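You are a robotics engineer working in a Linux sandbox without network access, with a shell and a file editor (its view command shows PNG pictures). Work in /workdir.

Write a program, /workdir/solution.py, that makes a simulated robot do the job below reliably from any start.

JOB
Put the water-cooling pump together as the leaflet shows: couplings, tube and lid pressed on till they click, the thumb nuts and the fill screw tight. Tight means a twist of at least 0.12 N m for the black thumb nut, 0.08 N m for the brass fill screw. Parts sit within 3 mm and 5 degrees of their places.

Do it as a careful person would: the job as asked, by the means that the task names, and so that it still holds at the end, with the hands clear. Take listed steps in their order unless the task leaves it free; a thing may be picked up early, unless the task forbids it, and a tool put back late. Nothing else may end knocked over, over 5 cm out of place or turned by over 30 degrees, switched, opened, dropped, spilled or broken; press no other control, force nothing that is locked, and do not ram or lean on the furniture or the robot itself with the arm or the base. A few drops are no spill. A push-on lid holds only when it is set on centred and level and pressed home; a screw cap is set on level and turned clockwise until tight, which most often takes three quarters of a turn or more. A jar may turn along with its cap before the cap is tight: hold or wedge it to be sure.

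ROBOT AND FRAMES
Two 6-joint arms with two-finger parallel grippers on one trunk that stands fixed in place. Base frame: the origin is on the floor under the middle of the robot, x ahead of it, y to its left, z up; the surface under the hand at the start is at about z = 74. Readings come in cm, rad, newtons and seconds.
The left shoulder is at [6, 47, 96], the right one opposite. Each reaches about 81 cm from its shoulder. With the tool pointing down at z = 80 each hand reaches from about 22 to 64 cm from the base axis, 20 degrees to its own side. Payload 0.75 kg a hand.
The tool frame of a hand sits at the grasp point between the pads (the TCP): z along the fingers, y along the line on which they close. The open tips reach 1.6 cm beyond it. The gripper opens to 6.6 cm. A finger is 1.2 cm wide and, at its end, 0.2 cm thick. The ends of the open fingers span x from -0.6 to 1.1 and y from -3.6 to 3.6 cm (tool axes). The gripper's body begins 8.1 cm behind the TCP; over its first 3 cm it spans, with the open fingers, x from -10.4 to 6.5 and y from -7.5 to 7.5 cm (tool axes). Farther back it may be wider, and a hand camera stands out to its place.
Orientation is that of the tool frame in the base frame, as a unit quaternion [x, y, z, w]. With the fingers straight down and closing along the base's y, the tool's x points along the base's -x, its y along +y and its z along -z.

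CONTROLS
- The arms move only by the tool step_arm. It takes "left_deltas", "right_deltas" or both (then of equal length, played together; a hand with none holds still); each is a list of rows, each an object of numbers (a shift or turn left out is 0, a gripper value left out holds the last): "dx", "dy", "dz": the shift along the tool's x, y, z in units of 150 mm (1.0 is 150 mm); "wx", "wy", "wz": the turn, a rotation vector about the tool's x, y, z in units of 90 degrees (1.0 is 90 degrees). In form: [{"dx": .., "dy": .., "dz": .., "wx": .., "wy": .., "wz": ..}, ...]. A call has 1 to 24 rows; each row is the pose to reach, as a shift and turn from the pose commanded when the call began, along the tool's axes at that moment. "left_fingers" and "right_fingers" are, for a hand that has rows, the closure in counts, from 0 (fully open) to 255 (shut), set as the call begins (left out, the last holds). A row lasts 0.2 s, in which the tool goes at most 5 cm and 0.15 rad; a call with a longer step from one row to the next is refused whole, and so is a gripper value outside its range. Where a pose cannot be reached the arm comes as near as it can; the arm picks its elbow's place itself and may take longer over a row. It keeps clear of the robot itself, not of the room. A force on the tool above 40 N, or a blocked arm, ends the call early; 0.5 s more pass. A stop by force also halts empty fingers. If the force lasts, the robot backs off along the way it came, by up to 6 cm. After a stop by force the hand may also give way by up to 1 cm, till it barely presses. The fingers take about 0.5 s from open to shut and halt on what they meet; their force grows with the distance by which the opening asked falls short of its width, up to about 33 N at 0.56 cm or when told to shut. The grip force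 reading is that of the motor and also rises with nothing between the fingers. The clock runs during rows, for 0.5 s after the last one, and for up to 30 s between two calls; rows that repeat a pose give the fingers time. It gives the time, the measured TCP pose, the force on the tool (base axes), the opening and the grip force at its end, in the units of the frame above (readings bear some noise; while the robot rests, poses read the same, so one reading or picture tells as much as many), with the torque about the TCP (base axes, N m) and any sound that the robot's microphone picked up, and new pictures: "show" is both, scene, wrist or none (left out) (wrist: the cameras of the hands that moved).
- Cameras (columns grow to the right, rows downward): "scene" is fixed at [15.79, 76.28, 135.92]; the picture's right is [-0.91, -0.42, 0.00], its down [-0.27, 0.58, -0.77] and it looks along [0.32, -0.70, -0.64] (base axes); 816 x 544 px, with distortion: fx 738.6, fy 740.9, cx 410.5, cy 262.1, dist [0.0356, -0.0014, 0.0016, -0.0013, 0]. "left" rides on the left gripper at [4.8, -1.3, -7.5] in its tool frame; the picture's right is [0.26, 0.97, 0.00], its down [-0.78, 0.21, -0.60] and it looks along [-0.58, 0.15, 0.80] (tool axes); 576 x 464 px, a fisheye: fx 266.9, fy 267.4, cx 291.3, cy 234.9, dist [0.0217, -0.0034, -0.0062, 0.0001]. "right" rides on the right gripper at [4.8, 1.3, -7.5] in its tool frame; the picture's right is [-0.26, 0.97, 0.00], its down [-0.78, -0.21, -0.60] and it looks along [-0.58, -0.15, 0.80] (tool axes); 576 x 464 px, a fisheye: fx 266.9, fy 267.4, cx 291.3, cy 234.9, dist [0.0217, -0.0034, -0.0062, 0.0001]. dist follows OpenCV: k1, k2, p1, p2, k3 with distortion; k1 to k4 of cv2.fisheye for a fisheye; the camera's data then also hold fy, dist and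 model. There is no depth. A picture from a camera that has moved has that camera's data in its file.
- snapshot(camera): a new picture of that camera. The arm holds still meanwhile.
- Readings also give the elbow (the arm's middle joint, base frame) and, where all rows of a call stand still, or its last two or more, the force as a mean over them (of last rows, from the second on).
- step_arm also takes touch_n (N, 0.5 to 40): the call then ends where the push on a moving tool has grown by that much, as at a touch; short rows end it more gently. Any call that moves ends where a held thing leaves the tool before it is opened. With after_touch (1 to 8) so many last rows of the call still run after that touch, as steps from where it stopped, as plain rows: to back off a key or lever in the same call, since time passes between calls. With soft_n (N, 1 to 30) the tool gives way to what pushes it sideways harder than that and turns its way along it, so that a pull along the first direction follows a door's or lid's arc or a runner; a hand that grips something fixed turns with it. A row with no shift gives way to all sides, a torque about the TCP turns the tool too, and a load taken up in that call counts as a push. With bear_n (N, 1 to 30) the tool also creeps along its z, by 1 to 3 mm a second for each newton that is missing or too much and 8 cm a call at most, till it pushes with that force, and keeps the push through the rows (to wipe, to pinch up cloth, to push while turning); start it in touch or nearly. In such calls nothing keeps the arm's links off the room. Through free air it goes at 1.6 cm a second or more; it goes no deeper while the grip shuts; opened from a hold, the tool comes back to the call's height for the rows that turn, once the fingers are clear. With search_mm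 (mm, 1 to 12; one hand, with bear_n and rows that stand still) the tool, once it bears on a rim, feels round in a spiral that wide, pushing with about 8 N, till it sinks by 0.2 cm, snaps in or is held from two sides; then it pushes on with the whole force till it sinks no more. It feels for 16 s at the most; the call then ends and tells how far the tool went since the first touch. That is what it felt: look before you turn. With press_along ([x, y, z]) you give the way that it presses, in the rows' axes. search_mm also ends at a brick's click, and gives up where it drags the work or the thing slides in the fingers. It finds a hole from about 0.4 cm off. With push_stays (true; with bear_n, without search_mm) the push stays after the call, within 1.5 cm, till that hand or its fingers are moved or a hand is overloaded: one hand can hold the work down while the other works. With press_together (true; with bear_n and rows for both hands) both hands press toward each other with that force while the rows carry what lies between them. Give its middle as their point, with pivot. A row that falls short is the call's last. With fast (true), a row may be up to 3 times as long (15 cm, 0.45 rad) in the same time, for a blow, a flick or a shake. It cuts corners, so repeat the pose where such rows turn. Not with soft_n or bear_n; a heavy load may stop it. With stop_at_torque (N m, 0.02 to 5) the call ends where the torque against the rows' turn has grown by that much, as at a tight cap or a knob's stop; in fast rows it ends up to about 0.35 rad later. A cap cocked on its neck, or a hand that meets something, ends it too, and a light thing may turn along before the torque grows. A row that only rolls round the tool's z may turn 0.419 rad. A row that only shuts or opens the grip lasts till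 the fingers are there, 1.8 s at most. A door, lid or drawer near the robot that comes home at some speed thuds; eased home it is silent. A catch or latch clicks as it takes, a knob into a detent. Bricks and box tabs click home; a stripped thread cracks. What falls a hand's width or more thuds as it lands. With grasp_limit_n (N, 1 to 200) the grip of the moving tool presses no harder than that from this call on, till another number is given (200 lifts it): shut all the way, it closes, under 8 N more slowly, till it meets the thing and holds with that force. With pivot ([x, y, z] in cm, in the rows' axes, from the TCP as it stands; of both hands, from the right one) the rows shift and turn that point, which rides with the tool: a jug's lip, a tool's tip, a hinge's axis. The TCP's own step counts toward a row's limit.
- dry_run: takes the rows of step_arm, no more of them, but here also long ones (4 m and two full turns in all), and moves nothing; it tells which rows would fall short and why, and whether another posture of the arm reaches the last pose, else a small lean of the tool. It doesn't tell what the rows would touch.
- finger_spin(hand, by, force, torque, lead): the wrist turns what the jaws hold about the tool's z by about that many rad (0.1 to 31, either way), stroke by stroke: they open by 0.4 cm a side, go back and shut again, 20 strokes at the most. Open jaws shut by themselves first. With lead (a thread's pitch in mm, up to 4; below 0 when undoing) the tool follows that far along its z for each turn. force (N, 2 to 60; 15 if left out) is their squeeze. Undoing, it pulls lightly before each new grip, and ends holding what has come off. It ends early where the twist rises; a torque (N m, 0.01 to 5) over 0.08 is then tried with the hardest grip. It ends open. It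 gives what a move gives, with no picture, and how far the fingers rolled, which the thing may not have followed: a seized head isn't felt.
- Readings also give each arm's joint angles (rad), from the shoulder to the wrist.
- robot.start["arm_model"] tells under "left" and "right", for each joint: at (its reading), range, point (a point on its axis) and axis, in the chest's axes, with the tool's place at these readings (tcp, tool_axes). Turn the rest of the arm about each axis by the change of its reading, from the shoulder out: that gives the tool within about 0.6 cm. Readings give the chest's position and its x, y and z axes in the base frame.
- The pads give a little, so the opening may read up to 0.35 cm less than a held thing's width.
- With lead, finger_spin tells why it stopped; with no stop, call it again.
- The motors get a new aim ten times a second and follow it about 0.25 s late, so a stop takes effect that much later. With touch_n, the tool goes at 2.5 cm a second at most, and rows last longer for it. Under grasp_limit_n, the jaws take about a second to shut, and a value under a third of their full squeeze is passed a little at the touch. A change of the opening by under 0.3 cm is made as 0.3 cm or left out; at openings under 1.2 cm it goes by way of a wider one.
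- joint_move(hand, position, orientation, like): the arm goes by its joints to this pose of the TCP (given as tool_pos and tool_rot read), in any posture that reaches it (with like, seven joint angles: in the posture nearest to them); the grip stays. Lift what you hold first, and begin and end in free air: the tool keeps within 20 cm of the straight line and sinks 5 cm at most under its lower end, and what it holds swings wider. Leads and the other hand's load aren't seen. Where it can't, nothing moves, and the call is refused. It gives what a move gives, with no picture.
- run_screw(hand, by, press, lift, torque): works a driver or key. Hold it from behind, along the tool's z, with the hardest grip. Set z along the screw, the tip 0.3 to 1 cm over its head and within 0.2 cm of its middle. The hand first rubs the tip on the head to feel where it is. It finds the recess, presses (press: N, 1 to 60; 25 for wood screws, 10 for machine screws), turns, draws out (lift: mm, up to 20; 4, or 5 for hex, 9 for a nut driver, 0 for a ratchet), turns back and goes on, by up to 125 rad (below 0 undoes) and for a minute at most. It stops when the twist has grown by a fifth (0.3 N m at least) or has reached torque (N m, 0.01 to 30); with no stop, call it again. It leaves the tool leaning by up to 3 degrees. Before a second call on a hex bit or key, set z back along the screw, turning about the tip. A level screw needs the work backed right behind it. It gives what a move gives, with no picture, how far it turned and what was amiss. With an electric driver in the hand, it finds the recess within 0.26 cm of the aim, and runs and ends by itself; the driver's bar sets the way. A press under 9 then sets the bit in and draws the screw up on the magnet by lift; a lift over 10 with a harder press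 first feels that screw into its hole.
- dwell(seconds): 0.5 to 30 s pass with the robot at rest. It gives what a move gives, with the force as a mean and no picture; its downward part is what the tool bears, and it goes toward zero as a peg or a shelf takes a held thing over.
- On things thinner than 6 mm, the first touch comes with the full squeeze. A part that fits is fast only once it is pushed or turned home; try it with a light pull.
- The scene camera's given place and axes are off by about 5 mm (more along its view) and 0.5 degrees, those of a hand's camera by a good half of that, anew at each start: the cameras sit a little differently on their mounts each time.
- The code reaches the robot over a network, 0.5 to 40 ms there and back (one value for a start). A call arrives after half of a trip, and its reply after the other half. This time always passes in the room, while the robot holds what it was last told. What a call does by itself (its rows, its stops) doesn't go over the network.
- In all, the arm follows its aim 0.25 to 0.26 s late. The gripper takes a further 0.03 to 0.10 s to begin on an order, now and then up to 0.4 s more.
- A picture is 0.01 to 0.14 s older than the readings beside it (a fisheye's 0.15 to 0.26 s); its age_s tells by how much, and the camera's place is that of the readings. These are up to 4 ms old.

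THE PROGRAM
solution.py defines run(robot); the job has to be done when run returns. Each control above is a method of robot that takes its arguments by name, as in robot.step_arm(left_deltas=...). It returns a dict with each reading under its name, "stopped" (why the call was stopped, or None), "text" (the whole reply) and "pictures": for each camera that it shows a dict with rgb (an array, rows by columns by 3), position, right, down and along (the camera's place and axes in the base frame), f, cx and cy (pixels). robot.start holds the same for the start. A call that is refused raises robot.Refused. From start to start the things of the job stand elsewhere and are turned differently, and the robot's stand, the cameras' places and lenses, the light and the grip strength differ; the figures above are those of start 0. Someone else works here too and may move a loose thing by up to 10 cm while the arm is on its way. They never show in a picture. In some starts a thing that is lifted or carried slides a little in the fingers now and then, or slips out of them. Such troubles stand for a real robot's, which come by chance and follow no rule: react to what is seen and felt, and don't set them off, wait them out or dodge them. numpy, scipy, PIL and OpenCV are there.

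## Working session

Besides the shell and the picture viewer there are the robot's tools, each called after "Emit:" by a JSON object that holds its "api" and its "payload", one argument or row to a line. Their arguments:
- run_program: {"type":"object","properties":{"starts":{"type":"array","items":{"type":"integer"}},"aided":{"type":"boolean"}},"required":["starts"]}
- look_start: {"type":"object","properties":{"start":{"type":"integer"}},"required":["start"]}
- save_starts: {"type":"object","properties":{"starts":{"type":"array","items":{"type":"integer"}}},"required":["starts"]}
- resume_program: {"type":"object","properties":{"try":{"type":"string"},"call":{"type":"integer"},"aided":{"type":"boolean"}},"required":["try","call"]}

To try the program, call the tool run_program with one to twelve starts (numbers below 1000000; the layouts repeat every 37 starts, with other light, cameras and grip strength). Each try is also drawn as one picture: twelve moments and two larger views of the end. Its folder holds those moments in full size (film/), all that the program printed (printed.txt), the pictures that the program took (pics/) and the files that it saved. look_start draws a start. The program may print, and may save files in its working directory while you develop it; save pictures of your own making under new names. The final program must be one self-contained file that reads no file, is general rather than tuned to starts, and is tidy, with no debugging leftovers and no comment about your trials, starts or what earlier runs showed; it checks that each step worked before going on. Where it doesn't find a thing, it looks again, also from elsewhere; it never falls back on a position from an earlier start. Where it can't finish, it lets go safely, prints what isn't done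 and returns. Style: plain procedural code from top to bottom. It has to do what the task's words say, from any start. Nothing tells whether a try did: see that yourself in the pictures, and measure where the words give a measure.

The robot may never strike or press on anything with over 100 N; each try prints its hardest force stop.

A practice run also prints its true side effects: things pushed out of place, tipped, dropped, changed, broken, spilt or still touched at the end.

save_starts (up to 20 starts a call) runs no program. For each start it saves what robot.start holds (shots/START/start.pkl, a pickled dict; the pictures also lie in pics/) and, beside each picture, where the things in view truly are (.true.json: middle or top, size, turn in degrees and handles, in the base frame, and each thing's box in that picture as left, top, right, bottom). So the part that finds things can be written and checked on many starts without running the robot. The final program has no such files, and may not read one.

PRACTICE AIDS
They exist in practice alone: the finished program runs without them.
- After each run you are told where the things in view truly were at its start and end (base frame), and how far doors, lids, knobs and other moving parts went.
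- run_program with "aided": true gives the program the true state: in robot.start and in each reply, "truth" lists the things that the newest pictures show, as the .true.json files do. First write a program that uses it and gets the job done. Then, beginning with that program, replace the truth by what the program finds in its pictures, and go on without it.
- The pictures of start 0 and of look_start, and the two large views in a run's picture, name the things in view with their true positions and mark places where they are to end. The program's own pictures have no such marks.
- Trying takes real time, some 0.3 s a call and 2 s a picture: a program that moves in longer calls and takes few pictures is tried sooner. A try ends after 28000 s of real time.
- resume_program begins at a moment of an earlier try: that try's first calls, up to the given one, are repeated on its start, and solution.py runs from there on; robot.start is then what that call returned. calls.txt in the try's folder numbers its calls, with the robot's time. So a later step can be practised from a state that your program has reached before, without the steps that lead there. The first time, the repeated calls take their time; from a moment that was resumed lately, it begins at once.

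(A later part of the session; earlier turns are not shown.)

```bash
cd /workdir && cat src/a_geom.py src/b_models.py src/d_arm.py src/e_move.py
```

```text
import contextlib
import functools
import itertools
import re
import time

import cv2
import numpy as np
from scipy.spatial.transform import Rotation

cv2.setNumThreads(1)

X, Y, Z = np.eye(3)
DEG = np.pi / 180


# ---------------------------------------------------------------- geometry

def norm(v):
    return float(np.linalg.norm(v))


def unit(v):
    return v / (np.linalg.norm(v, axis=-1, keepdims=True) + 1e-12)


def rot(w):
    return cv2.Rodrigues(np.asarray(w, float))[0]


def rotvec(R):
    return Rotation.from_matrix(R).as_rotvec()


def frame(p=(0, 0, 0), R=None):
    T = np.eye(4)
    T[:3, 3] = p
    if R is not None:
        T[:3, :3] = R
    return T


def inv(T):
    return frame(-T[:3, :3].T @ T[:3, 3], T[:3, :3].T)


def at(T, points):
    return np.asarray(points, float) @ T[:3, :3].T + T[:3, 3]


def shifted(T, d):
    return frame(T[:3, 3] + d, T[:3, :3])


def twisted(T, twist, centre):
    """T turned by twist[3:] about centre, then shifted by twist[:3]."""
    R = rot(twist[3:])
    return frame(centre + twist[:3] + R @ (T[:3, 3] - centre), R @ T[:3, :3])


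def gap(A, B):
    """Shift and turn that lead from pose A to pose B."""
    return np.r_[B[:3, 3] - A[:3, 3], rotvec(B[:3, :3] @ A[:3, :3].T)]


def align(a, b):
    """The smallest rotation that turns direction a into b."""
    axis = np.cross(a, b)
    if norm(axis) < 1e-9 and a @ b < 0:
        return rot(unit(np.cross(a, X if abs(a[0]) < 0.9 else Y)) * np.pi)
    return rot(unit(axis) * np.arctan2(norm(axis), a @ b))


def heading(v):
    return float(np.arctan2(v[1], v[0]))


def way(angle):
    return np.array([np.cos(angle), np.sin(angle), 0.0])


def wrap(angle):
    return (angle + np.pi) % (2 * np.pi) - np.pi


def angle_between(a, b):
    return float(np.arctan2(norm(np.cross(a, b)), a @ b))


# ---------------------------------------------------------------- the parts (cm, z up, foot at z = 0)

MAT, BESIDE_MAT = np.array([[100.0, 140, 117], [169, 157, 134]])
# Colour facing up, colour facing sideways, and how much of the brightness is mere reflection.
LOOKS = {
    "black": (52, 53, 55, 22, 29, 25, 0),
    "hole": (32, 33, 33, 28, 31, 30, 0),
    "pit": (88, 89, 87, 88, 89, 87, 0),
    "white": (203, 204, 201, 125, 137, 128, 0),
    "steel": (175, 175, 175, 100, 140, 117, 0.5),
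    "bright": (175, 175, 175, 45, 45, 45, 0),
    "chrome": (160, 161, 160, 105, 130, 115, 1),
    "brass": (175, 140, 58, 80, 86, 31, 0.6),
    "orange": (202, 129, 64, 100, 60, 19, 0),
    "brown": (79, 43, 14, 79, 43, 14, 0),
    "red": (158, 58, 54, 106, 38, 37, 0),
    "blue": (62, 104, 173, 30, 58, 95, 0),
    "mesh": (66, 88, 88, 58, 79, 80, 0),
    "clear": (126, 148, 146, 110, 138, 128, 0.3),
    "pink": (168, 120, 131, 95, 60, 67, 0),
}


def box(length, width, z0, z1, look):
    half = np.array([length / 2, width / 2, 0])
    return {"low": -half + z0 * Z, "high": half + z1 * Z, "look": look}


def drum(diameter, z0, z1, look, xy=(0, 0), bore=0.0):
    return {"r": diameter / 2, "bore": bore / 2, "z": (z0, z1), "xy": np.array(xy, float), "look": look}


def spot(diameter, z, look, xy=(0, 0)):
    return drum(diameter, z, z, look, xy)


STUDS = [(6.1, 1.9), (-6.1, -1.9), (6.1, -1.9), (-6.1, 1.9)]
PORTS = [(3.0, 1.5), (3.0, -1.5)]
WELL = (-1.8, 0.0)
SHAPES = {
    "body": [box(15.92, 8.7, 0.52, 0.53, "steel"), box(14, 5.6, 0.53, 4.05, "black"),
             drum(4.13, 4.05, 4.48, "bright", WELL, 3.53)] + [drum(0.45, 4.05, 6.9, "chrome", xy) for xy in STUDS],
    "top": [box(14, 5.6, 0, 2.19, "white"), drum(3.77, 2.19, 3.2, "white", WELL), spot(1.67, 3.201, "pit", WELL),
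            drum(3.9, 2.39, 2.67, "red", WELL)] + [spot(0.62, 2.191, "hole", xy) for xy in STUDS]
           + [spot(1.08, 2.191, "pit", xy) for xy in PORTS],
    "impeller": [drum(2.79, 0, 1.35, "black"), drum(3.43, 1.35, 2.33, "orange"), spot(1.14, 2.331, "brown")],
    "ring": [drum(4.93, 0, 0.37, "red", bore=4.18)],
    "nut": [drum(1.56, 0, 1.39, "black")],
    "coupling": [drum(0.92, 0, 0.81, "chrome"), drum(1.71, 0.81, 2.07, "chrome"), drum(1.01, 2.07, 3.5, "chrome"),
                 spot(0.73, 3.501, "hole")],
    "strainer": [drum(1.6, 0, 1.26, "blue"), drum(1.55, 1.26, 5.0, "mesh"), drum(1.6, 5.0, 5.52, "blue")],
    "tube": [drum(4.86, 0, 1.23, "black", bore=4.03), drum(4.6, 1.23, 9.02, "clear", bore=4.3)],
    "lid": [drum(3.7, 0, 0.82, "black", bore=1.31), drum(4.9, 0.82, 2.08, "black", bore=1.31)],
    "screw": [drum(1.15, 0, 0.8, "brass"), drum(2.12, 0.8, 2.0, "brass")],
    "seal holder": [box(6.8, 6.8, 0, 0.4, "pink"), box(1.6, 6.8, 0.4, 1.28, "pink"), drum(1.6, 1.28, 1.8, "pink")],
    "fitting holder": [box(19, 4, 0, 0.36, "pink")] + [
        drum(outer, 0.36, 1.31, "pink", (x, 0), inner)
        for x, outer, inner in ((-7.27, 1.92, 1.05), (-2.42, 1.92, 1.09), (2.43, 2.54, 1.72), (7.27, 2.13, 1.29))],
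}

# The finger on the tool's +y side, with y counted from its pad.
FINGER_LINES = [((0.835, 0, 1.6), (-0.13, 0, 1.6), 8, 0.12, 0.85),
                ((-0.13, 0, 1.6), (-2.396, 0.61, -4.8), 16, 0.03, 0.7),
                ((0.835, 0.23, 1.6), (1.828, 2.21, -3.2), 16, 0.03, 0.7)]
FINGER_BODIES = [[(0.835, 0, 1.6), (-0.13, 0, 1.6), (0.835, 0.23, 1.6), (-0.13, 0.23, 1.6), (1.9, 0.5, -3.4),
                  (1.9, 2.25, -3.3), (-2.36, 0.61, -4.8), (-2.36, 2.6, -4.8)],
                 [(x, y, z) for y in (0.6, 2.6) for x, z in ((1.9, -3.4), (2.65, -4.0), (2.85, -4.8), (1, -5))],
                 [(x, y, z) for y in (0.6, 3.0) for x, z in ((2.4, -5.2), (2.4, -7.5), (-2.3, -7.5), (-2.3, -4.8))]]

# Per joint: the sag under gravity, the lag from friction, errors too small to correct (rad), and N cm per rad.
SAG = np.array([0, 7.5, -4.5, 0, 3, 0]) / 1000
FRICTION = np.array([5.5, 12, 8.5, 4, 4, 4.5]) / 1000
SLACK = np.array([0.8, 1.2, 1.8, 2, 2, 4]) / 1000
STIFFNESS = np.array([60, 265, 227, 10, 37, 10]) * 100.0

# ---------------------------------------------------------------- arm models

HANDS = ("left", "right")
JOINTS = [0, 1, 3, 4, 5, 6]
OPEN = 6.6
ARM = {}


def other(hand):
    return HANDS[1 - HANDS.index(hand)]


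def spin(angle):
    c, s = np.cos(angle), np.sin(angle)
    return np.array([[c, -s, 0], [s, c, 0], [0, 0, 1]])


def nod(angle):
    c, s = np.cos(angle), np.sin(angle)
    return np.array([[c, 0, s], [0, 1, 0], [-s, 0, c]])


def pointing(yaw, pitch=0.0):
    """Fingers down with the camera looking along yaw; pitch lifts the fingertips that way."""
    return spin(yaw) @ nod(np.pi - pitch)


def read_arm_model(start, hand):
    model = start["arm_model"][hand]
    points = np.array(model["point"])[JOINTS] + start["chest position"]
    upper, sign = points[2] - points[1], np.sign(model["axis"][0][2])
    signs = np.array([sign, 1, 1, sign, 1, sign])
    ARM[hand] = {
        "shoulder": points[1], "signs": signs, "range": np.sort(np.array(model["range"])[JOINTS] * signs[:, None]),
        "links": (norm(upper), norm(points[4] - points[2]),
                  norm(np.array(model["tcp"]) + start["chest position"] - points[4])),
        "crank": angle_between(upper, Z) * np.sign(upper @ way(sign * model["at"][0])) - model["at"][1],
        "zero": np.zeros(6), "held": None, "gain": np.ones(3)}


def forward(hand, q):
    arm = ARM[hand]
    base = spin(q[0])
    forearm = base @ nod(q[1] + q[2])
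    R = forearm @ spin(q[3]) @ nod(q[4]) @ spin(q[5])
    upper = base @ nod(q[1] + arm["crank"])[:, 2]
    return frame(arm["shoulder"] + np.array([upper, forearm[:, 2], R[:, 2]]).T @ arm["links"], R)


def backward(hand, T):
    """Joint angles for a tool pose, elbow up and wrist bent down; stretched where it is too far."""
    arm = ARM[hand]
    a, b, c = arm["links"]
    wrist = T[:3, 3] - c * T[:3, 2] - arm["shoulder"]
    span = norm(wrist)
    bend = np.arccos(np.clip((span ** 2 - a * a - b * b) / (2 * a * b), -1, 1))
    upper = np.arccos(wrist[2] / span) - np.arctan2(b * np.sin(bend), a + b * np.cos(bend))
    R = (spin(heading(wrist)) @ nod(upper + bend)).T @ T[:3, :3]
    return np.array([heading(wrist), upper - arm["crank"], bend + arm["crank"], np.arctan2(R[1, 2], R[0, 2]),
                     np.arccos(np.clip(R[2, 2], -1, 1)), np.arctan2(R[2, 1], -R[2, 0])])


def jacobian(hand, q):
    T = forward(hand, q)
    return np.array([gap(T, forward(hand, q + 1e-4 * e)) / 1e-4 for e in np.eye(6)]).T


def joints_for(hand, T, margin=0.03):
    """The motor angles that truly put the tool at T, or None where that is out of reach."""
    true = backward(hand, T)
    q = true - ARM[hand]["zero"]
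    low, high = ARM[hand]["range"].T
    within = (q > low + margin).all() and (q < high - margin).all()
    return q if within and 0.4 < q[2] < 2.7 and true[2] > 0.25 and q[4] > 0.15 and abs(q[3]) < 2 else None


def tool(hand):
    """Where the tool truly is, by the last reading."""
    return forward(hand, ARM[hand]["q"] + ARM[hand]["zero"])


def radial(hand, p):
    return heading(p - ARM[hand]["shoulder"])


def stretch(hand, p):
    return norm((p - ARM[hand]["shoulder"])[:2])


def adjust(sightings, poses, hands):
    """Finds the motors' zero errors, the cameras' mounts and the poses of things on the table.

    A sighting is (hand, motor angles, key of the thing, its pose in the camera's frame, information).
    """
    keys = sorted({s[2] for s in sightings})
    start = {h: 12 * i for i, h in enumerate(hands)}
    start.update({k: 12 * len(hands) + 3 * i for i, k in enumerate(keys)})
    x = np.zeros(12 * len(hands) + 3 * len(keys))
    spread = np.r_[[0.03, 0.012, 0.012, 0.04, 0.04, 0.04, 0.025, 0.02, 0.035, 0.004, 0.004, 0.004] * len(hands),
                   [5, 5, 0.5] * len(keys)]
    for h in hands:
        x[start[h]:start[h] + 6] = ARM[h]["zero"]

    def mount(h, v):
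        return twisted(ARM[h]["seen mount"], v, np.zeros(3))

    def thing(k, v):
        return twisted(poses[k], np.r_[v[:2], 0, 0, 0, v[2]], poses[k][:3, 3])

    def miss(s, v):
        camera = forward(s[0], s[1] + v[:6]) @ mount(s[0], v[6:12])
        return gap(s[3], inv(camera) @ thing(s[2], v[12:]))

    for robust in (30, 10, 4, 3, 3):
        H, g = np.diag(spread ** -2.0), -x / spread ** 2
        for s in sightings:
            index = np.r_[start[s[0]] + np.arange(12), start[s[2]] + np.arange(3)]
            r = miss(s, x[index])
            J = np.array([miss(s, x[index] + 1e-5 * e) - r for e in np.eye(15)]).T / 1e-5
            W = s[4] / (1 + r @ s[4] @ r / robust ** 2)
            H[np.ix_(index, index)] += J.T @ W @ J
            g[index] -= J.T @ W @ r
        x += np.linalg.solve(H, g)
    for h in hands:
        ARM[h]["zero"] = x[start[h]:start[h] + 6]
        ARM[h]["mount"] = mount(h, x[start[h] + 6:start[h] + 12])
    return {k: thing(k, x[start[k]:start[k] + 3]) for k in keys}


def sighting(pic, key, T, cov):
    """What a fit tells about a thing's pose, in the frame of the camera."""
    turn = np.kron(np.eye(2), pic["T"][:3, :3].T)
    seen = inv(pic["T"]) @ T
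    wobble = np.vstack([np.cross(np.eye(3), seen[:3, 3]).T, np.eye(3)]) * 0.002
    cov = turn @ cov @ turn.T + wobble @ wobble.T + np.diag([0.03, 0.03, 0.03, 0.002, 0.002, 0.002]) ** 2
    return pic["hand"], pic["q"], key, seen, np.linalg.inv(cov)


# ---------------------------------------------------------------- moving the arms

STATE = {"clicked": False}


class Mishap(Exception):
    """A step did not go as planned."""


def read(reply):
    for hand in HANDS:
        if hand + "_tool_pos" in reply:
            arm = ARM[hand]
            turn = Rotation.from_quat(reply[hand + "_tool_rot"]).as_matrix()
            arm["q"] = backward(hand, frame(reply[hand + "_tool_pos"], turn))
            arm["width"] = reply[hand + "_gripper_width"]
            arm["force"] = np.array(reply[hand + "_wrist_force"])
            if arm["held"]:
                THINGS[arm["held"]] = tool(hand) @ arm["grip"]


def call(control, **args):
    try:
        reply = getattr(STATE["robot"], control)(**args)
    except STATE["robot"].Refused as refusal:
        raise Mishap("the robot refused a call: %s" % refusal) from None
    read(reply)
    STATE["clicked"] |= bool(re.search(r"heard:.*(snap|click)", reply["text"]))
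    return reply


def row(base, T):
    d = inv(base) @ T
    values = np.r_[d[:3, 3] / 15, rotvec(d[:3, :3]) / (90 * DEG)]
    return dict(zip(("dx", "dy", "dz", "wx", "wy", "wz"), map(float, values)))


def play(hand, aims, **options):
    """Sends a list of motor aims as rows. Returns the last reply."""
    arm, last, poses = ARM[hand], forward(hand, ARM[hand]["aim"]), []
    for aim in aims:
        T = forward(hand, aim)
        step = gap(last, T)
        parts = int(max(norm(step[:3]) / 4.5, norm(step[3:]) / 0.14)) + 1
        poses += [twisted(last, step * (k + 1) / parts, last[:3, 3]) for k in range(parts)]
        last = T
    show = options.pop("show", "none")
    for first in range(0, len(poses), 24):
        base, chunk = forward(hand, arm["aim"]), poses[first:first + 24]
        reply = call("step_arm", **{hand + "_deltas": [row(base, T) for T in chunk]},
                     show=show if first + 24 >= len(poses) else "none", **options)
        arm["aim"] = backward(hand, chunk[-1])
        short = re.search(r"short by ([\d.]+) cm", reply["text"])
        if short and float(short[1]) < 1.5 and not reply["stopped"]:
            arm["aim"] = arm["q"] - SAG
        elif short or reply["stopped"]:
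            arm["aim"] = arm["q"].copy()
            raise Mishap(reply["stopped"] or "a pose is out of reach")
    return reply


def between(hand, A, B, share, arc):
    """A pose on the way from A to B: on the straight line, or on the arc that the joints make."""
    T = forward(hand, (1 - share) * backward(hand, A) + share * backward(hand, B))
    return T if arc else frame((1 - share) * A[:3, 3] + share * B[:3, 3], T[:3, :3])


def move(hand, T, pace=3.0, free=True, arc=False, **options):
    """Takes the tool to T, aiming each joint beyond its goal by what friction holds back."""
    arm, start = ARM[hand], tool(hand)
    turn = np.abs(backward(hand, T) - backward(hand, start)).max()
    length = max(norm(gap(start, T)[:3]) / pace, turn / (0.05 * pace), 0.1)
    times = np.linspace(0, 1, int(np.ceil(length * 1.4 + 0.8)) + 1)[1:]
    settled, side, aims = arm["q"].copy(), np.zeros(6), []
    for s in 0.6 * np.sin(times * np.pi / 2) + 0.4 * times * (2 - times):
        q = backward(hand, between(hand, start, T, s, arc)) - arm["zero"]
        moves = np.abs(q - settled) > SLACK
        side, settled = np.where(moves, np.sign(q - settled), side), np.where(moves, q, settled)
        aims.append(q - SAG + side * FRICTION)
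    reply = play(hand, aims + [aims[-1], q - SAG if free else aims[-1]], **options)
    if free:
        arm["aim"] += np.clip(arm["q"] - q, -0.02, 0.02) * np.where(side, 0.5, 0.2)
    return reply


def pressing(hand, T, force):
    """The motor aims with which the tool, stopped at T, pushes straight down with this force."""
    q = backward(hand, T)
    extra = -force * jacobian(hand, q)[2] / STIFFNESS
    return q - ARM[hand]["zero"] - SAG + extra + np.sign(extra) * FRICTION * [0, 1, 1, 0, 0, 0]
```

```bash
cd /workdir && cat src/f_see.py src/h_afind.py
```

```text
# ---------------------------------------------------------------- the things on the table

TABLE = 74.0
THINGS = {}
MOUNTED = {}
TURNED = {}
LAST_SEEN = {}
UNSEEN = set()


def kind(name):
    return name.rstrip("0123456789 ")


def raised(shape, offset):
    return [{**s, "low": s["low"] + offset, "high": s["high"] + offset} if "low" in s else
            {**s, "xy": s["xy"] + offset[:2], "z": (s["z"][0] + offset[2], s["z"][1] + offset[2])} for s in shape]


def shape_of(name):
    """A thing's solids; the body's include every part that is mounted on it."""
    parts = MOUNTED.items() if name == "body" else ()
    return SHAPES[kind(name)] + [s for part, seat in parts for s in raised(SHAPES[kind(part)], seat)]


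def bounds(shape):
    """Middle and radius of a ball around a shape."""
    low = np.min([s["low"] if "low" in s else np.r_[s["xy"] - s["r"], s["z"][0]] for s in shape], 0)
    high = np.max([s["high"] if "low" in s else np.r_[s["xy"] + s["r"], s["z"][1]] for s in shape], 0)
    return (low + high) / 2, norm(high - low) / 2


def middle(name, T=None):
    return at(THINGS[name] if T is None else T, bounds(shape_of(name))[0])


def forget(name):
    LAST_SEEN[name] = THINGS.pop(name)
    for arm in ARM.values():
        if arm["held"] == name:
            arm["held"] = None


def around(T, centre, sideways, height, tilt, turn):
    return T, centre, np.diag([sideways, sideways, height, tilt, tilt, turn]) ** 2


def neighbours(pic, name, T):
    """The other things that overlap this one in the picture."""
    eye, near = pic["T"][:3, 3], []

    def cone(thing, pose):
        ray = middle(thing, pose) - eye
        return ray, np.arcsin(min(1.0, bounds(shape_of(thing))[1] / norm(ray)))

    ray, size = cone(name, T)
    for thing, pose in THINGS.items():
        other_ray, other_size = cone(thing, pose)
        if thing != name and angle_between(ray, other_ray) < size + other_size:
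            near.append((shape_of(thing), pose))
    return near


def shoot(hand):
    """A picture from the hand's camera, with the readings that go with it."""
    time.sleep(0.5)  # a picture is older than the readings beside it, so the arm has to be at rest
    shot = call("snapshot", camera=hand)["pictures"][hand]
    return {**shot, "hand": hand, "q": ARM[hand]["q"], "opening": ARM[hand]["width"]}


def develop(shot):
    """The picture balanced, placed by the calibrated arm, and with the fingers blanked."""
    hand, arm, gain = shot["hand"], ARM[shot["hand"]], balance(shot["rgb"])
    if gain is not None:
        arm["gain"] = gain
    T = forward(hand, shot["q"] + arm["zero"])
    pic = {**prepare(shot, arm["gain"]), "hand": hand, "q": shot["q"], "T": T @ arm["mount"]}
    hide_fingers(pic, T, shot["opening"])
    return pic


def look(hand):
    return develop(shoot(hand))


def in_view(hand, T, points):
    """Which points the hand's camera would see, past the open fingers, with the tool at T."""
    camera = {**ARM[hand]["camera"], "T": T @ ARM[hand]["mount"]}
    return is_free(camera, project(camera, points))


def find_mount(hand, shots):
    """Finds where the camera sits on the hand, from the open fingers in the mean of its pictures."""
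    arm, mean = ARM[hand], np.mean([shot["rgb"] for shot in shots], 0)
    arm["gain"] = np.median([gain for shot in shots for gain in [balance(shot["rgb"])] if gain is not None], 0)
    pic, bare = (prepare({**shots[0], "rgb": rgb}, arm["gain"]) for rgb in (mean, np.maximum(mean, 70 / arm["gain"])))
    given, model = forward(hand, shots[0]["q"]), finger_edges(OPEN)
    prior = around(given, pic["T"][:3, 3], 0.25, 0.25, 0.005, 0.005)
    starts = [slide(bare, model, shifted(given, depth * pic["T"][:3, 2]), 24)[1] for depth in (-0.6, 0, 0.6)]
    T = max((fit(bare, model, start, prior, reaches=(12, 6, 3)) for start in starts), key=lambda found: found[1])[0]
    T, score, _, _ = fit(pic, model, T, prior, reaches=(2, 2))
    note("mount", hand, score, gap(inv(given) @ pic["T"], inv(T) @ pic["T"]) * [1, 1, 1, 57, 57, 57])
    arm["mount"] = arm["seen mount"] = inv(T) @ pic["T"]
    hide_fingers(pic, T, OPEN)
    arm["camera"] = {key: pic[key] for key in ("f", "fy", "cx", "cy", "dist")}
    coarse = np.indices(pic["free"].shape)[::-1, ::2, ::2].transpose(1, 2, 0) + 0.5
    arm["camera"].update(free=cv2.erode(pic["free"], np.ones((21, 21), np.uint8)), rays=rays({**pic, "T": frame()}, coarse))


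def refit(pic, name, T, spread, reach=0):
    """Pose, score, edge count and covariance of a thing that is about at T."""
    shape, near = shape_of(name), neighbours(pic, name, T)
    prior = around(T, middle(name, T), *spread)
    if reach:
        T = slide(pic, shape, T, reach, near)[1]
    return fit(pic, shape, T, prior, near)


def relocate(pic, name, P, spread, reach):
    """As refit, for a resting thing that may also have been turned a little."""
    best = refit(pic, name, P, spread, reach)
    for turn in (0.08, -0.08, 0.17, -0.17) if kind(name) in OBLONG or not stance(P) else ():
        if best[1] < CONVINCING[kind(name)]:
            T = refit(pic, name, twisted(P, np.r_[0, 0, 0, turn * Z], middle(name, P)), spread, reach)[0]
            best = max(best, refit(pic, name, twisted(P, gap(P, T) * [1, 1, 0, 0, 0, 1], P[:3, 3]), spread, 6),
                       key=lambda found: found[1])
    return best

# ---------------------------------------------------------------- finding things

# The colour that marks a thing, the heights on its axis where that shows, its least and greatest area (cm2).
MARKS = {
    "body": ("black", (2.8,), 35, 170), "top": ("white", (1.8,), 30, 130),
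    "fitting holder": ("pink", (0.4,), 30, 110), "seal holder": ("pink", (0.7,), 15, 75),
    "lid": ("black", (1.3,), 7, 34), "impeller": ("yellow", (1.9,), 2, 16), "screw": ("yellow", (1.2,), 1, 8),
    "strainer": ("blue", (0.6, 2.8, 5.3), 0.5, 12), "ring": ("red", (0.2,), 1.5, 14), "nut": ("black", (0.7,), 1, 5.5),
    "tube": ("black", (0.6,), 2, 26), "coupling": ("grey", (1.6,), 0.3, 8),
}
SHOWS_AS = {"black": set(LOOKS), "grey": set(LOOKS), "white": set(LOOKS) - {"black"}, "pink": {"pink"}, "red": {"red"},
            "yellow": {"orange", "brown", "brass"}, "blue": {"blue", "mesh"}}
LANDMARKS = ("body", "top", "fitting holder", "seal holder", "lid", "impeller")
# Poses of the left hand that show the table (x, y, z, yaw, pitch); the right hand's are their mirror images.
SURVEY = [(28, 16, 89, -30, -15), (30, 24, 100, 0, 5), (32, 32, 90, 60, -10), (38, 40, 91, -20, 10),
          (38, 34, 89, -120, -15), (46, 34, 93, -90, 0), (50, 26, 89, -50, -15), (44, 10, 89, -150, -15),
          (40, 10, 92, 0, 15), (49, 10, 89, 60, -15)]
CONVINCING = {**dict.fromkeys(MARKS, 0.68), "tube": 0.52, "coupling": 0.5}
ASKEW = 2
LEAFLET = [box(0.3, 44, 0, 30.6, "white")]
CELLS = np.stack(np.meshgrid(np.arange(10, 90, 0.5), np.arange(-60, 60, 0.5), TABLE), -1)[:, :, 0]


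def colour_mask(pic, colour):
    light, red, blue = hues(pic["rgb"])
    neutral = (np.abs(red) < 0.2) & (np.abs(blue) < 0.12)
    mask = {"green": (np.abs(red + 0.32) < 0.1) & (np.abs(blue + 0.17) < 0.08) & (light > 75),
            "black": (pic["rgb"].max(2) < np.where(red + blue < -0.38, 36, 80)) & (red < 0.25) & (np.abs(blue) < 0.4),
            "white": neutral & (light > 140), "grey": neutral & (light > 85),
            "pink": (red > 0.15) & (blue > -0.12), "red": (red > 0.6) & (blue > -0.25),
            "yellow": blue < -0.4, "blue": (blue > 0.22) & (red < -0.25)}[colour]
    return mask.astype(np.uint8) & pic["free"]


def covered(pic, things):
    """The pixels in which these (shape, pose) things show."""
    grid, eye = ARM[pic["hand"]]["camera"]["rays"], pic["T"][:3, 3]
    d = grid.reshape(-1, 3) @ pic["T"][:3, :3].T
    hit = np.zeros(len(d), np.uint8)
    for shape, T in things:
        centre, radius = bounds(shape)
        ray = at(T, centre) - eye
        near = np.flatnonzero(d @ ray > np.sqrt(ray @ ray - radius ** 2) if norm(ray) > radius else hit == 0)
        hit[near[cast(shape, at(inv(T), eye), d[near] @ T[:3, :3])[0] < np.inf]] = 1
    return cv2.resize(cv2.dilate(hit.reshape(grid.shape[:2]), np.ones((3, 3))), pic["free"].shape[::-1]) > 0


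def blobs(pic, colour, anywhere):
    """The pixel lists of the patches of a colour that no known thing accounts for."""
    mask = cv2.morphologyEx(colour_mask(pic, colour), cv2.MORPH_CLOSE, np.ones((3, 3)))
    known = [([s for s in shape_of(name) if s["look"] in SHOWS_AS[colour]], T) for name, T in THINGS.items()]
    mask[covered(pic, [thing for thing in known if thing[0]] + list(OBSTACLES.values()))] = 0
    _, labels, stats, _ = cv2.connectedComponentsWithStats(mask)
    green = colour_mask(pic, "green")
    for i in np.flatnonzero(stats[1:, cv2.CC_STAT_AREA] > 15) + 1:
        patch = (labels == i).astype(np.uint8)
        rim = (cv2.dilate(patch, np.ones((15, 15))) - patch) & pic["free"]
        if anywhere or (rim & green).sum() > 0.2 * rim.sum():
            yield np.argwhere(patch)[:, ::-1]


def orientations(name, stances, axis):
    """The ways in which a thing may rest whose patch is longest along this heading."""
    turns = [spin(axis + yaw) for yaw in YAWS]
    upright = {"body": [turns[i] for i in (0, 1, 11, 12, 13, 23)], "top": turns[::12], "fitting holder": turns[::12],
               "seal holder": turns[:12]}.get(name, turns[:1])
    lying = [R @ rot(90 * DEG * X) for R in turns]
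    leaning = [rot(tilt * DEG * way(yaw)) @ R for tilt in (25, 50, 72, 108, 130, 155) for yaw in YAWS[::2]
               for R in upright]
    ways = {1: upright, 0: lying, -1: [R @ rot(np.pi * X) for R in upright], ASKEW: leaning}
    return [R for s in stances for R in ways[s] if name != "ring" or R[2, 2] > 0.1]


def support(pic, pixel):
    """The height at which the ray of a pixel meets a known thing or the table."""
    eye, ray = pic["T"][:3, 3], rays(pic, pixel)
    depth = paint(eye, ray[None], [(shape_of(name), T) for name, T in THINGS.items()])[0][0]
    return max(TABLE, eye[2] - depth * abs(ray[2]))


def guesses(pic, name, stances, spread, anywhere=False):
    """Score, pose and covariance of each patch of a picture that could be this thing."""
    colour, heights, least, most = MARKS[kind(name)]
    if name == "body" and "top" in MOUNTED:
        colour, heights, least, most = "white", (5.8,), 20, 170
    eye, found = pic["T"][:3, 3], []
    for pixels in blobs(pic, colour, anywhere):
        floor = support(pic, pixels.mean(0)) if ASKEW in stances else TABLE
        points = on_level(pic, pixels, floor + heights[0])
        centre, scatter = points.mean(0), np.cov(points[:, :2].T)
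        reach = norm(centre - eye)
        beside = "mat" in STATE and on_mat(centre[None])[0] < -9
        if beside or not (least < len(pixels) * (reach / pic["f"]) ** 2 < most and reach < 46 and 12 < centre[0] < 78):
            continue
        tries, axis = [], heading(np.linalg.eigh(scatter)[1][:, 1])
        for R, height in itertools.product(orientations(name, stances, axis), heights):
            P = resting(name, R, centre, floor)
            mark = at(P, height * Z)
            P = shifted(P, on_level(pic, project(pic, centre), mark[2]) - mark)
            tries.append(slide(pic, shape_of(name), P, max(3, 0.5 * np.sqrt(scatter.trace()) * pic["f"] / reach)))
        for _, P in sorted(tries, key=lambda t: -t[0])[:3]:
            P, score, count, cov = refit(pic, name, resting(name, P[:3, :3], middle(name, P), floor), spread)
            if score > 0.5 and count > 14:
                found.append((score * count / (count + 5), P, cov))
    return sorted(found, key=lambda f: -f[0])


def shows(pic, name, T):
    """Whether most of a thing at T would be in the picture, and near enough."""
    points = at(T, thing_points(name)[::3, :3])
    return norm(middle(name, T) - pic["T"][:3, 3]) < 44 and is_free(pic, project(pic, points)).mean() > 0.6


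def examine(pics, name, T):
    """How well all pictures bear out a thing at T, and the pose that they agree on."""
    views = [pic for pic in pics if shows(pic, name, T)]
    for reach in (4, 0):
        fits = [refit(pic, name, T, (0.25, 0.08, 0.005, 0.1), reach) for pic in views]
        fits = [f for f in fits if f[2] > 10]
        if not fits:
            return 0.0, T
        weights = np.array([f[2] * f[1] ** 4 + 1e-9 for f in fits])
        twist = weights @ np.array([gap(T, f[0]) for f in fits]) / weights.sum()
        T = twisted(T, twist * [1, 1, 0, 0, 0, 1], T[:3, 3])
    counts = np.sqrt([f[2] for f in fits])
    return (counts @ [f[1] for f in fits] + 0.45 * 3) / (counts.sum() + 3), T


def is_gone(pics, name):
    """Whether the pictures show that a thing which no hand holds has left its place."""
    if any(arm["held"] == name for arm in ARM.values()) or sum(shows(pic, name, THINGS[name]) for pic in pics) < 3:
        return False
    return examine(pics, name, THINGS[name])[0] < CONVINCING[kind(name)] - 0.25


def triangulate(pics, name, T, cov):
    """The pose, with height and tilt, that the pictures together give a thing that is about at T."""
    shape, noise = shape_of(name), np.diag([0.08, 0.08, 0.08, 0.03, 0.03, 0.03]) ** 2
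    for reach, pic in itertools.product((9, 4), [pic for pic in pics if shows(pic, name, T)]):
        near = neighbours(pic, name, T)
        U, score, _, known = fit(pic, shape, slide(pic, shape, T, reach, near)[1], (T, middle(name, T), cov + noise), near)
        if score > CONVINCING[kind(name)] - 0.1:
            T, cov = U, known
    return T


def on_seat(name, T):
    """Whether a part at T is on its seat, or stands in it."""
    if name not in SEATS or "body" not in THINGS or T[2, 2] < 0.97:
        return False
    return norm((at(inv(THINGS["body"]), T[:3, 3]) - SEATS[name] - 0.3 * Z) / [0.45, 0.45, 0.9]) < 1


def identify(pics, names, stances, anywhere):
    """Enters things of one kind where the pictures show them best."""
    name, tried, askew = names[0], [], ASKEW in stances
    spread = (0.5, 0.8, 0.2, 0.15) if askew else (0.5, 0.08, 0.005, 0.15)
    found = [g for pic in pics for g in guesses(pic, name, stances, spread, anywhere)]
    if askew and name in LAST_SEEN and "body" in THINGS:
        found.append((1, THINGS["body"] @ frame(SEATS[name] + 0.3 * Z), np.diag([0.2, 0.2, 0.4, 0.1, 0.1, 0.02]) ** 2))
    for _, P, cov in sorted(found, key=lambda f: -f[0]):
        P = P if askew else resting(name, P[:3, :3], middle(name, P))
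        if len(tried) < 8 + 4 * len(names) and all(norm(gap(t[0], P) * [1, 1, 1, 2, 2, 2]) > 0.8 for t in tried):
            tried.append((P, *examine(pics, name, triangulate(pics, name, P, cov) if askew else P)))
    for _, score, P in sorted(tried, key=lambda t: -t[1] - 0.04 * (stance(t[2]) == stances[0])):
        note("seen", name, score, middle(name, P), P[:3, 2])
        apart = name == "ring" or on_seat(name, P) or room(scenery(), P, np.r_[middle(name, frame()), 0][None]) > 0.5
        if names and apart and score > CONVINCING[kind(name)] and above_table(P, thing_points(name)) > -0.4:
            THINGS[names.pop(0)] = P


def calibrate(pics):
    """Finds the large things, and from them the errors of both arms."""
    sightings, poses = [], {}
    for name in LANDMARKS:
        found = [(pic, *g) for pic in pics for g in guesses(pic, name, (1,), (2, 1, 0.06, 0.1))[:1] if g[0] > 0.65]
        groups = [[f for f in found if norm(gap(g[2], f[2]) * [1, 1, 0, 0, 0, 4]) < 5] for g in found]
        group = max(groups, key=lambda g: sum(f[1] ** 4 for f in g), default=[])
        note("landmark", name, len(found), len(group), [round(f[1], 2) for f in group])
        if group:
            P = max(group, key=lambda f: f[1])[2]
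            poses[name] = frame(np.r_[P[:2, 3], TABLE], spin(heading(P[:3, 0])))
            sightings += [sighting(pic, name, T, cov) for pic, _, T, cov in group]
    for reach in (12, 5, None):
        THINGS.update(adjust(sightings, poses, HANDS))
        poses, sightings = dict(THINGS), []
        for pic in pics:
            arm = ARM[pic["hand"]]
            pic["T"] = forward(pic["hand"], pic["q"] + arm["zero"]) @ arm["mount"]
            for name in (name for name in poses if reach and shows(pic, name, poses[name])):
                T, score, count, cov = refit(pic, name, poses[name], (2, 1, 0.06, 0.08), reach)
                if score > 0.7 and count > 25:
                    sightings.append(sighting(pic, name, T, cov))


def table_map(pics, colour):
    """For each cell of the table, the share of the pictures that show it in this colour."""
    hits, views = np.zeros(CELLS.shape[:2]), np.full(CELLS.shape[:2], 0.01)
    for pic in pics:
        pixels = project(pic, CELLS)
        seen = is_free(pic, pixels) & (np.linalg.norm(CELLS - pic["T"][:3, 3], axis=2) < 60)
        hits += seen * sample(colour_mask(pic, colour), pixels, cv2.INTER_NEAREST)
        views += seen
    return (hits / views).astype(np.float32)


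def cell(image, points):
    return sample(image, np.clip((points[..., :2] - CELLS[0, 0, :2]) / 0.5, 0, np.array(image.shape[::-1]) - 1))


def on_mat(points):
    """How far these points are inside the mat's border."""
    return cell(STATE["mat"], points)


def map_table(pics):
    """Finds the border of the mat, and the leaflet that leans behind the work."""
    green, white = table_map(pics, "green"), table_map(pics, "white")
    _, labels, stats, _ = cv2.connectedComponentsWithStats(cv2.erode((green > 0.4).astype(np.uint8), np.ones((3, 3))))
    mat = np.argwhere(labels == 1 + stats[1:, cv2.CC_STAT_AREA].argmax())[:, ::-1]
    inside = cv2.fillConvexPoly(np.zeros(green.shape, np.uint8), cv2.convexHull(mat.astype(np.int32)), 1)
    depth, beyond = (cv2.distanceTransform(mask, cv2.DIST_L2, 5) for mask in (inside, 1 - inside))
    STATE["mat"] = 0.5 * (depth - beyond + 1)
    feet, best = CELLS[40:-40, 70:150].reshape(-1, 3), (0.25, None)
    for yaw in np.arange(-30, 31, 1.5) * DEG:
        line = feet[:, None] + np.outer(np.arange(-20.5, 21), way(yaw + 90 * DEG))
        score = (cell(green, line - 0.8 * way(yaw)) * cell(white, line + 0.8 * way(yaw))).mean(1)
        best = max(best, (score.max(), frame(feet[score.argmax()], spin(yaw) @ nod(30 * DEG))), key=lambda b: b[0])
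    note("leaflet", best[0], best[1] is not None and best[1][:3, 3])
    if best[1] is not None:
        OBSTACLES["leaflet"] = (LEAFLET, best[1])


def inventory(pics, effort):
    """Enters the things that are missing: 1 on the mat, 2 also beside it or tipped over, 3 also askew or perched."""
    if "ring" not in THINGS and "ring" not in MOUNTED and "seal holder" in THINGS:
        score, P = examine(pics, "ring", shifted(THINGS["seal holder"], 1.33 * Z))
        if score > 0.68:
            THINGS["ring"] = P
    for stage, part in itertools.product(range(effort), MARKS):
        names = [name for name in missing() if kind(name) == part]
        if names and (stage < 2 or names[0] in SEATS):
            lost = names[0] in LAST_SEEN
            usual = stance(LAST_SEEN[names[0]]) if lost else int(part not in ("tube", "coupling"))
            others = [s for s in (1, 0, -1) if s != usual and (stage or lost) and names[0] in SEATS]
            identify(pics, names, [usual] + others + [ASKEW] * (stage == 2), stage > 0)


def missing():
    return [name for name in ("body", "fitting holder", "seal holder", *SEATS) if name not in {**THINGS, **MOUNTED}]
```

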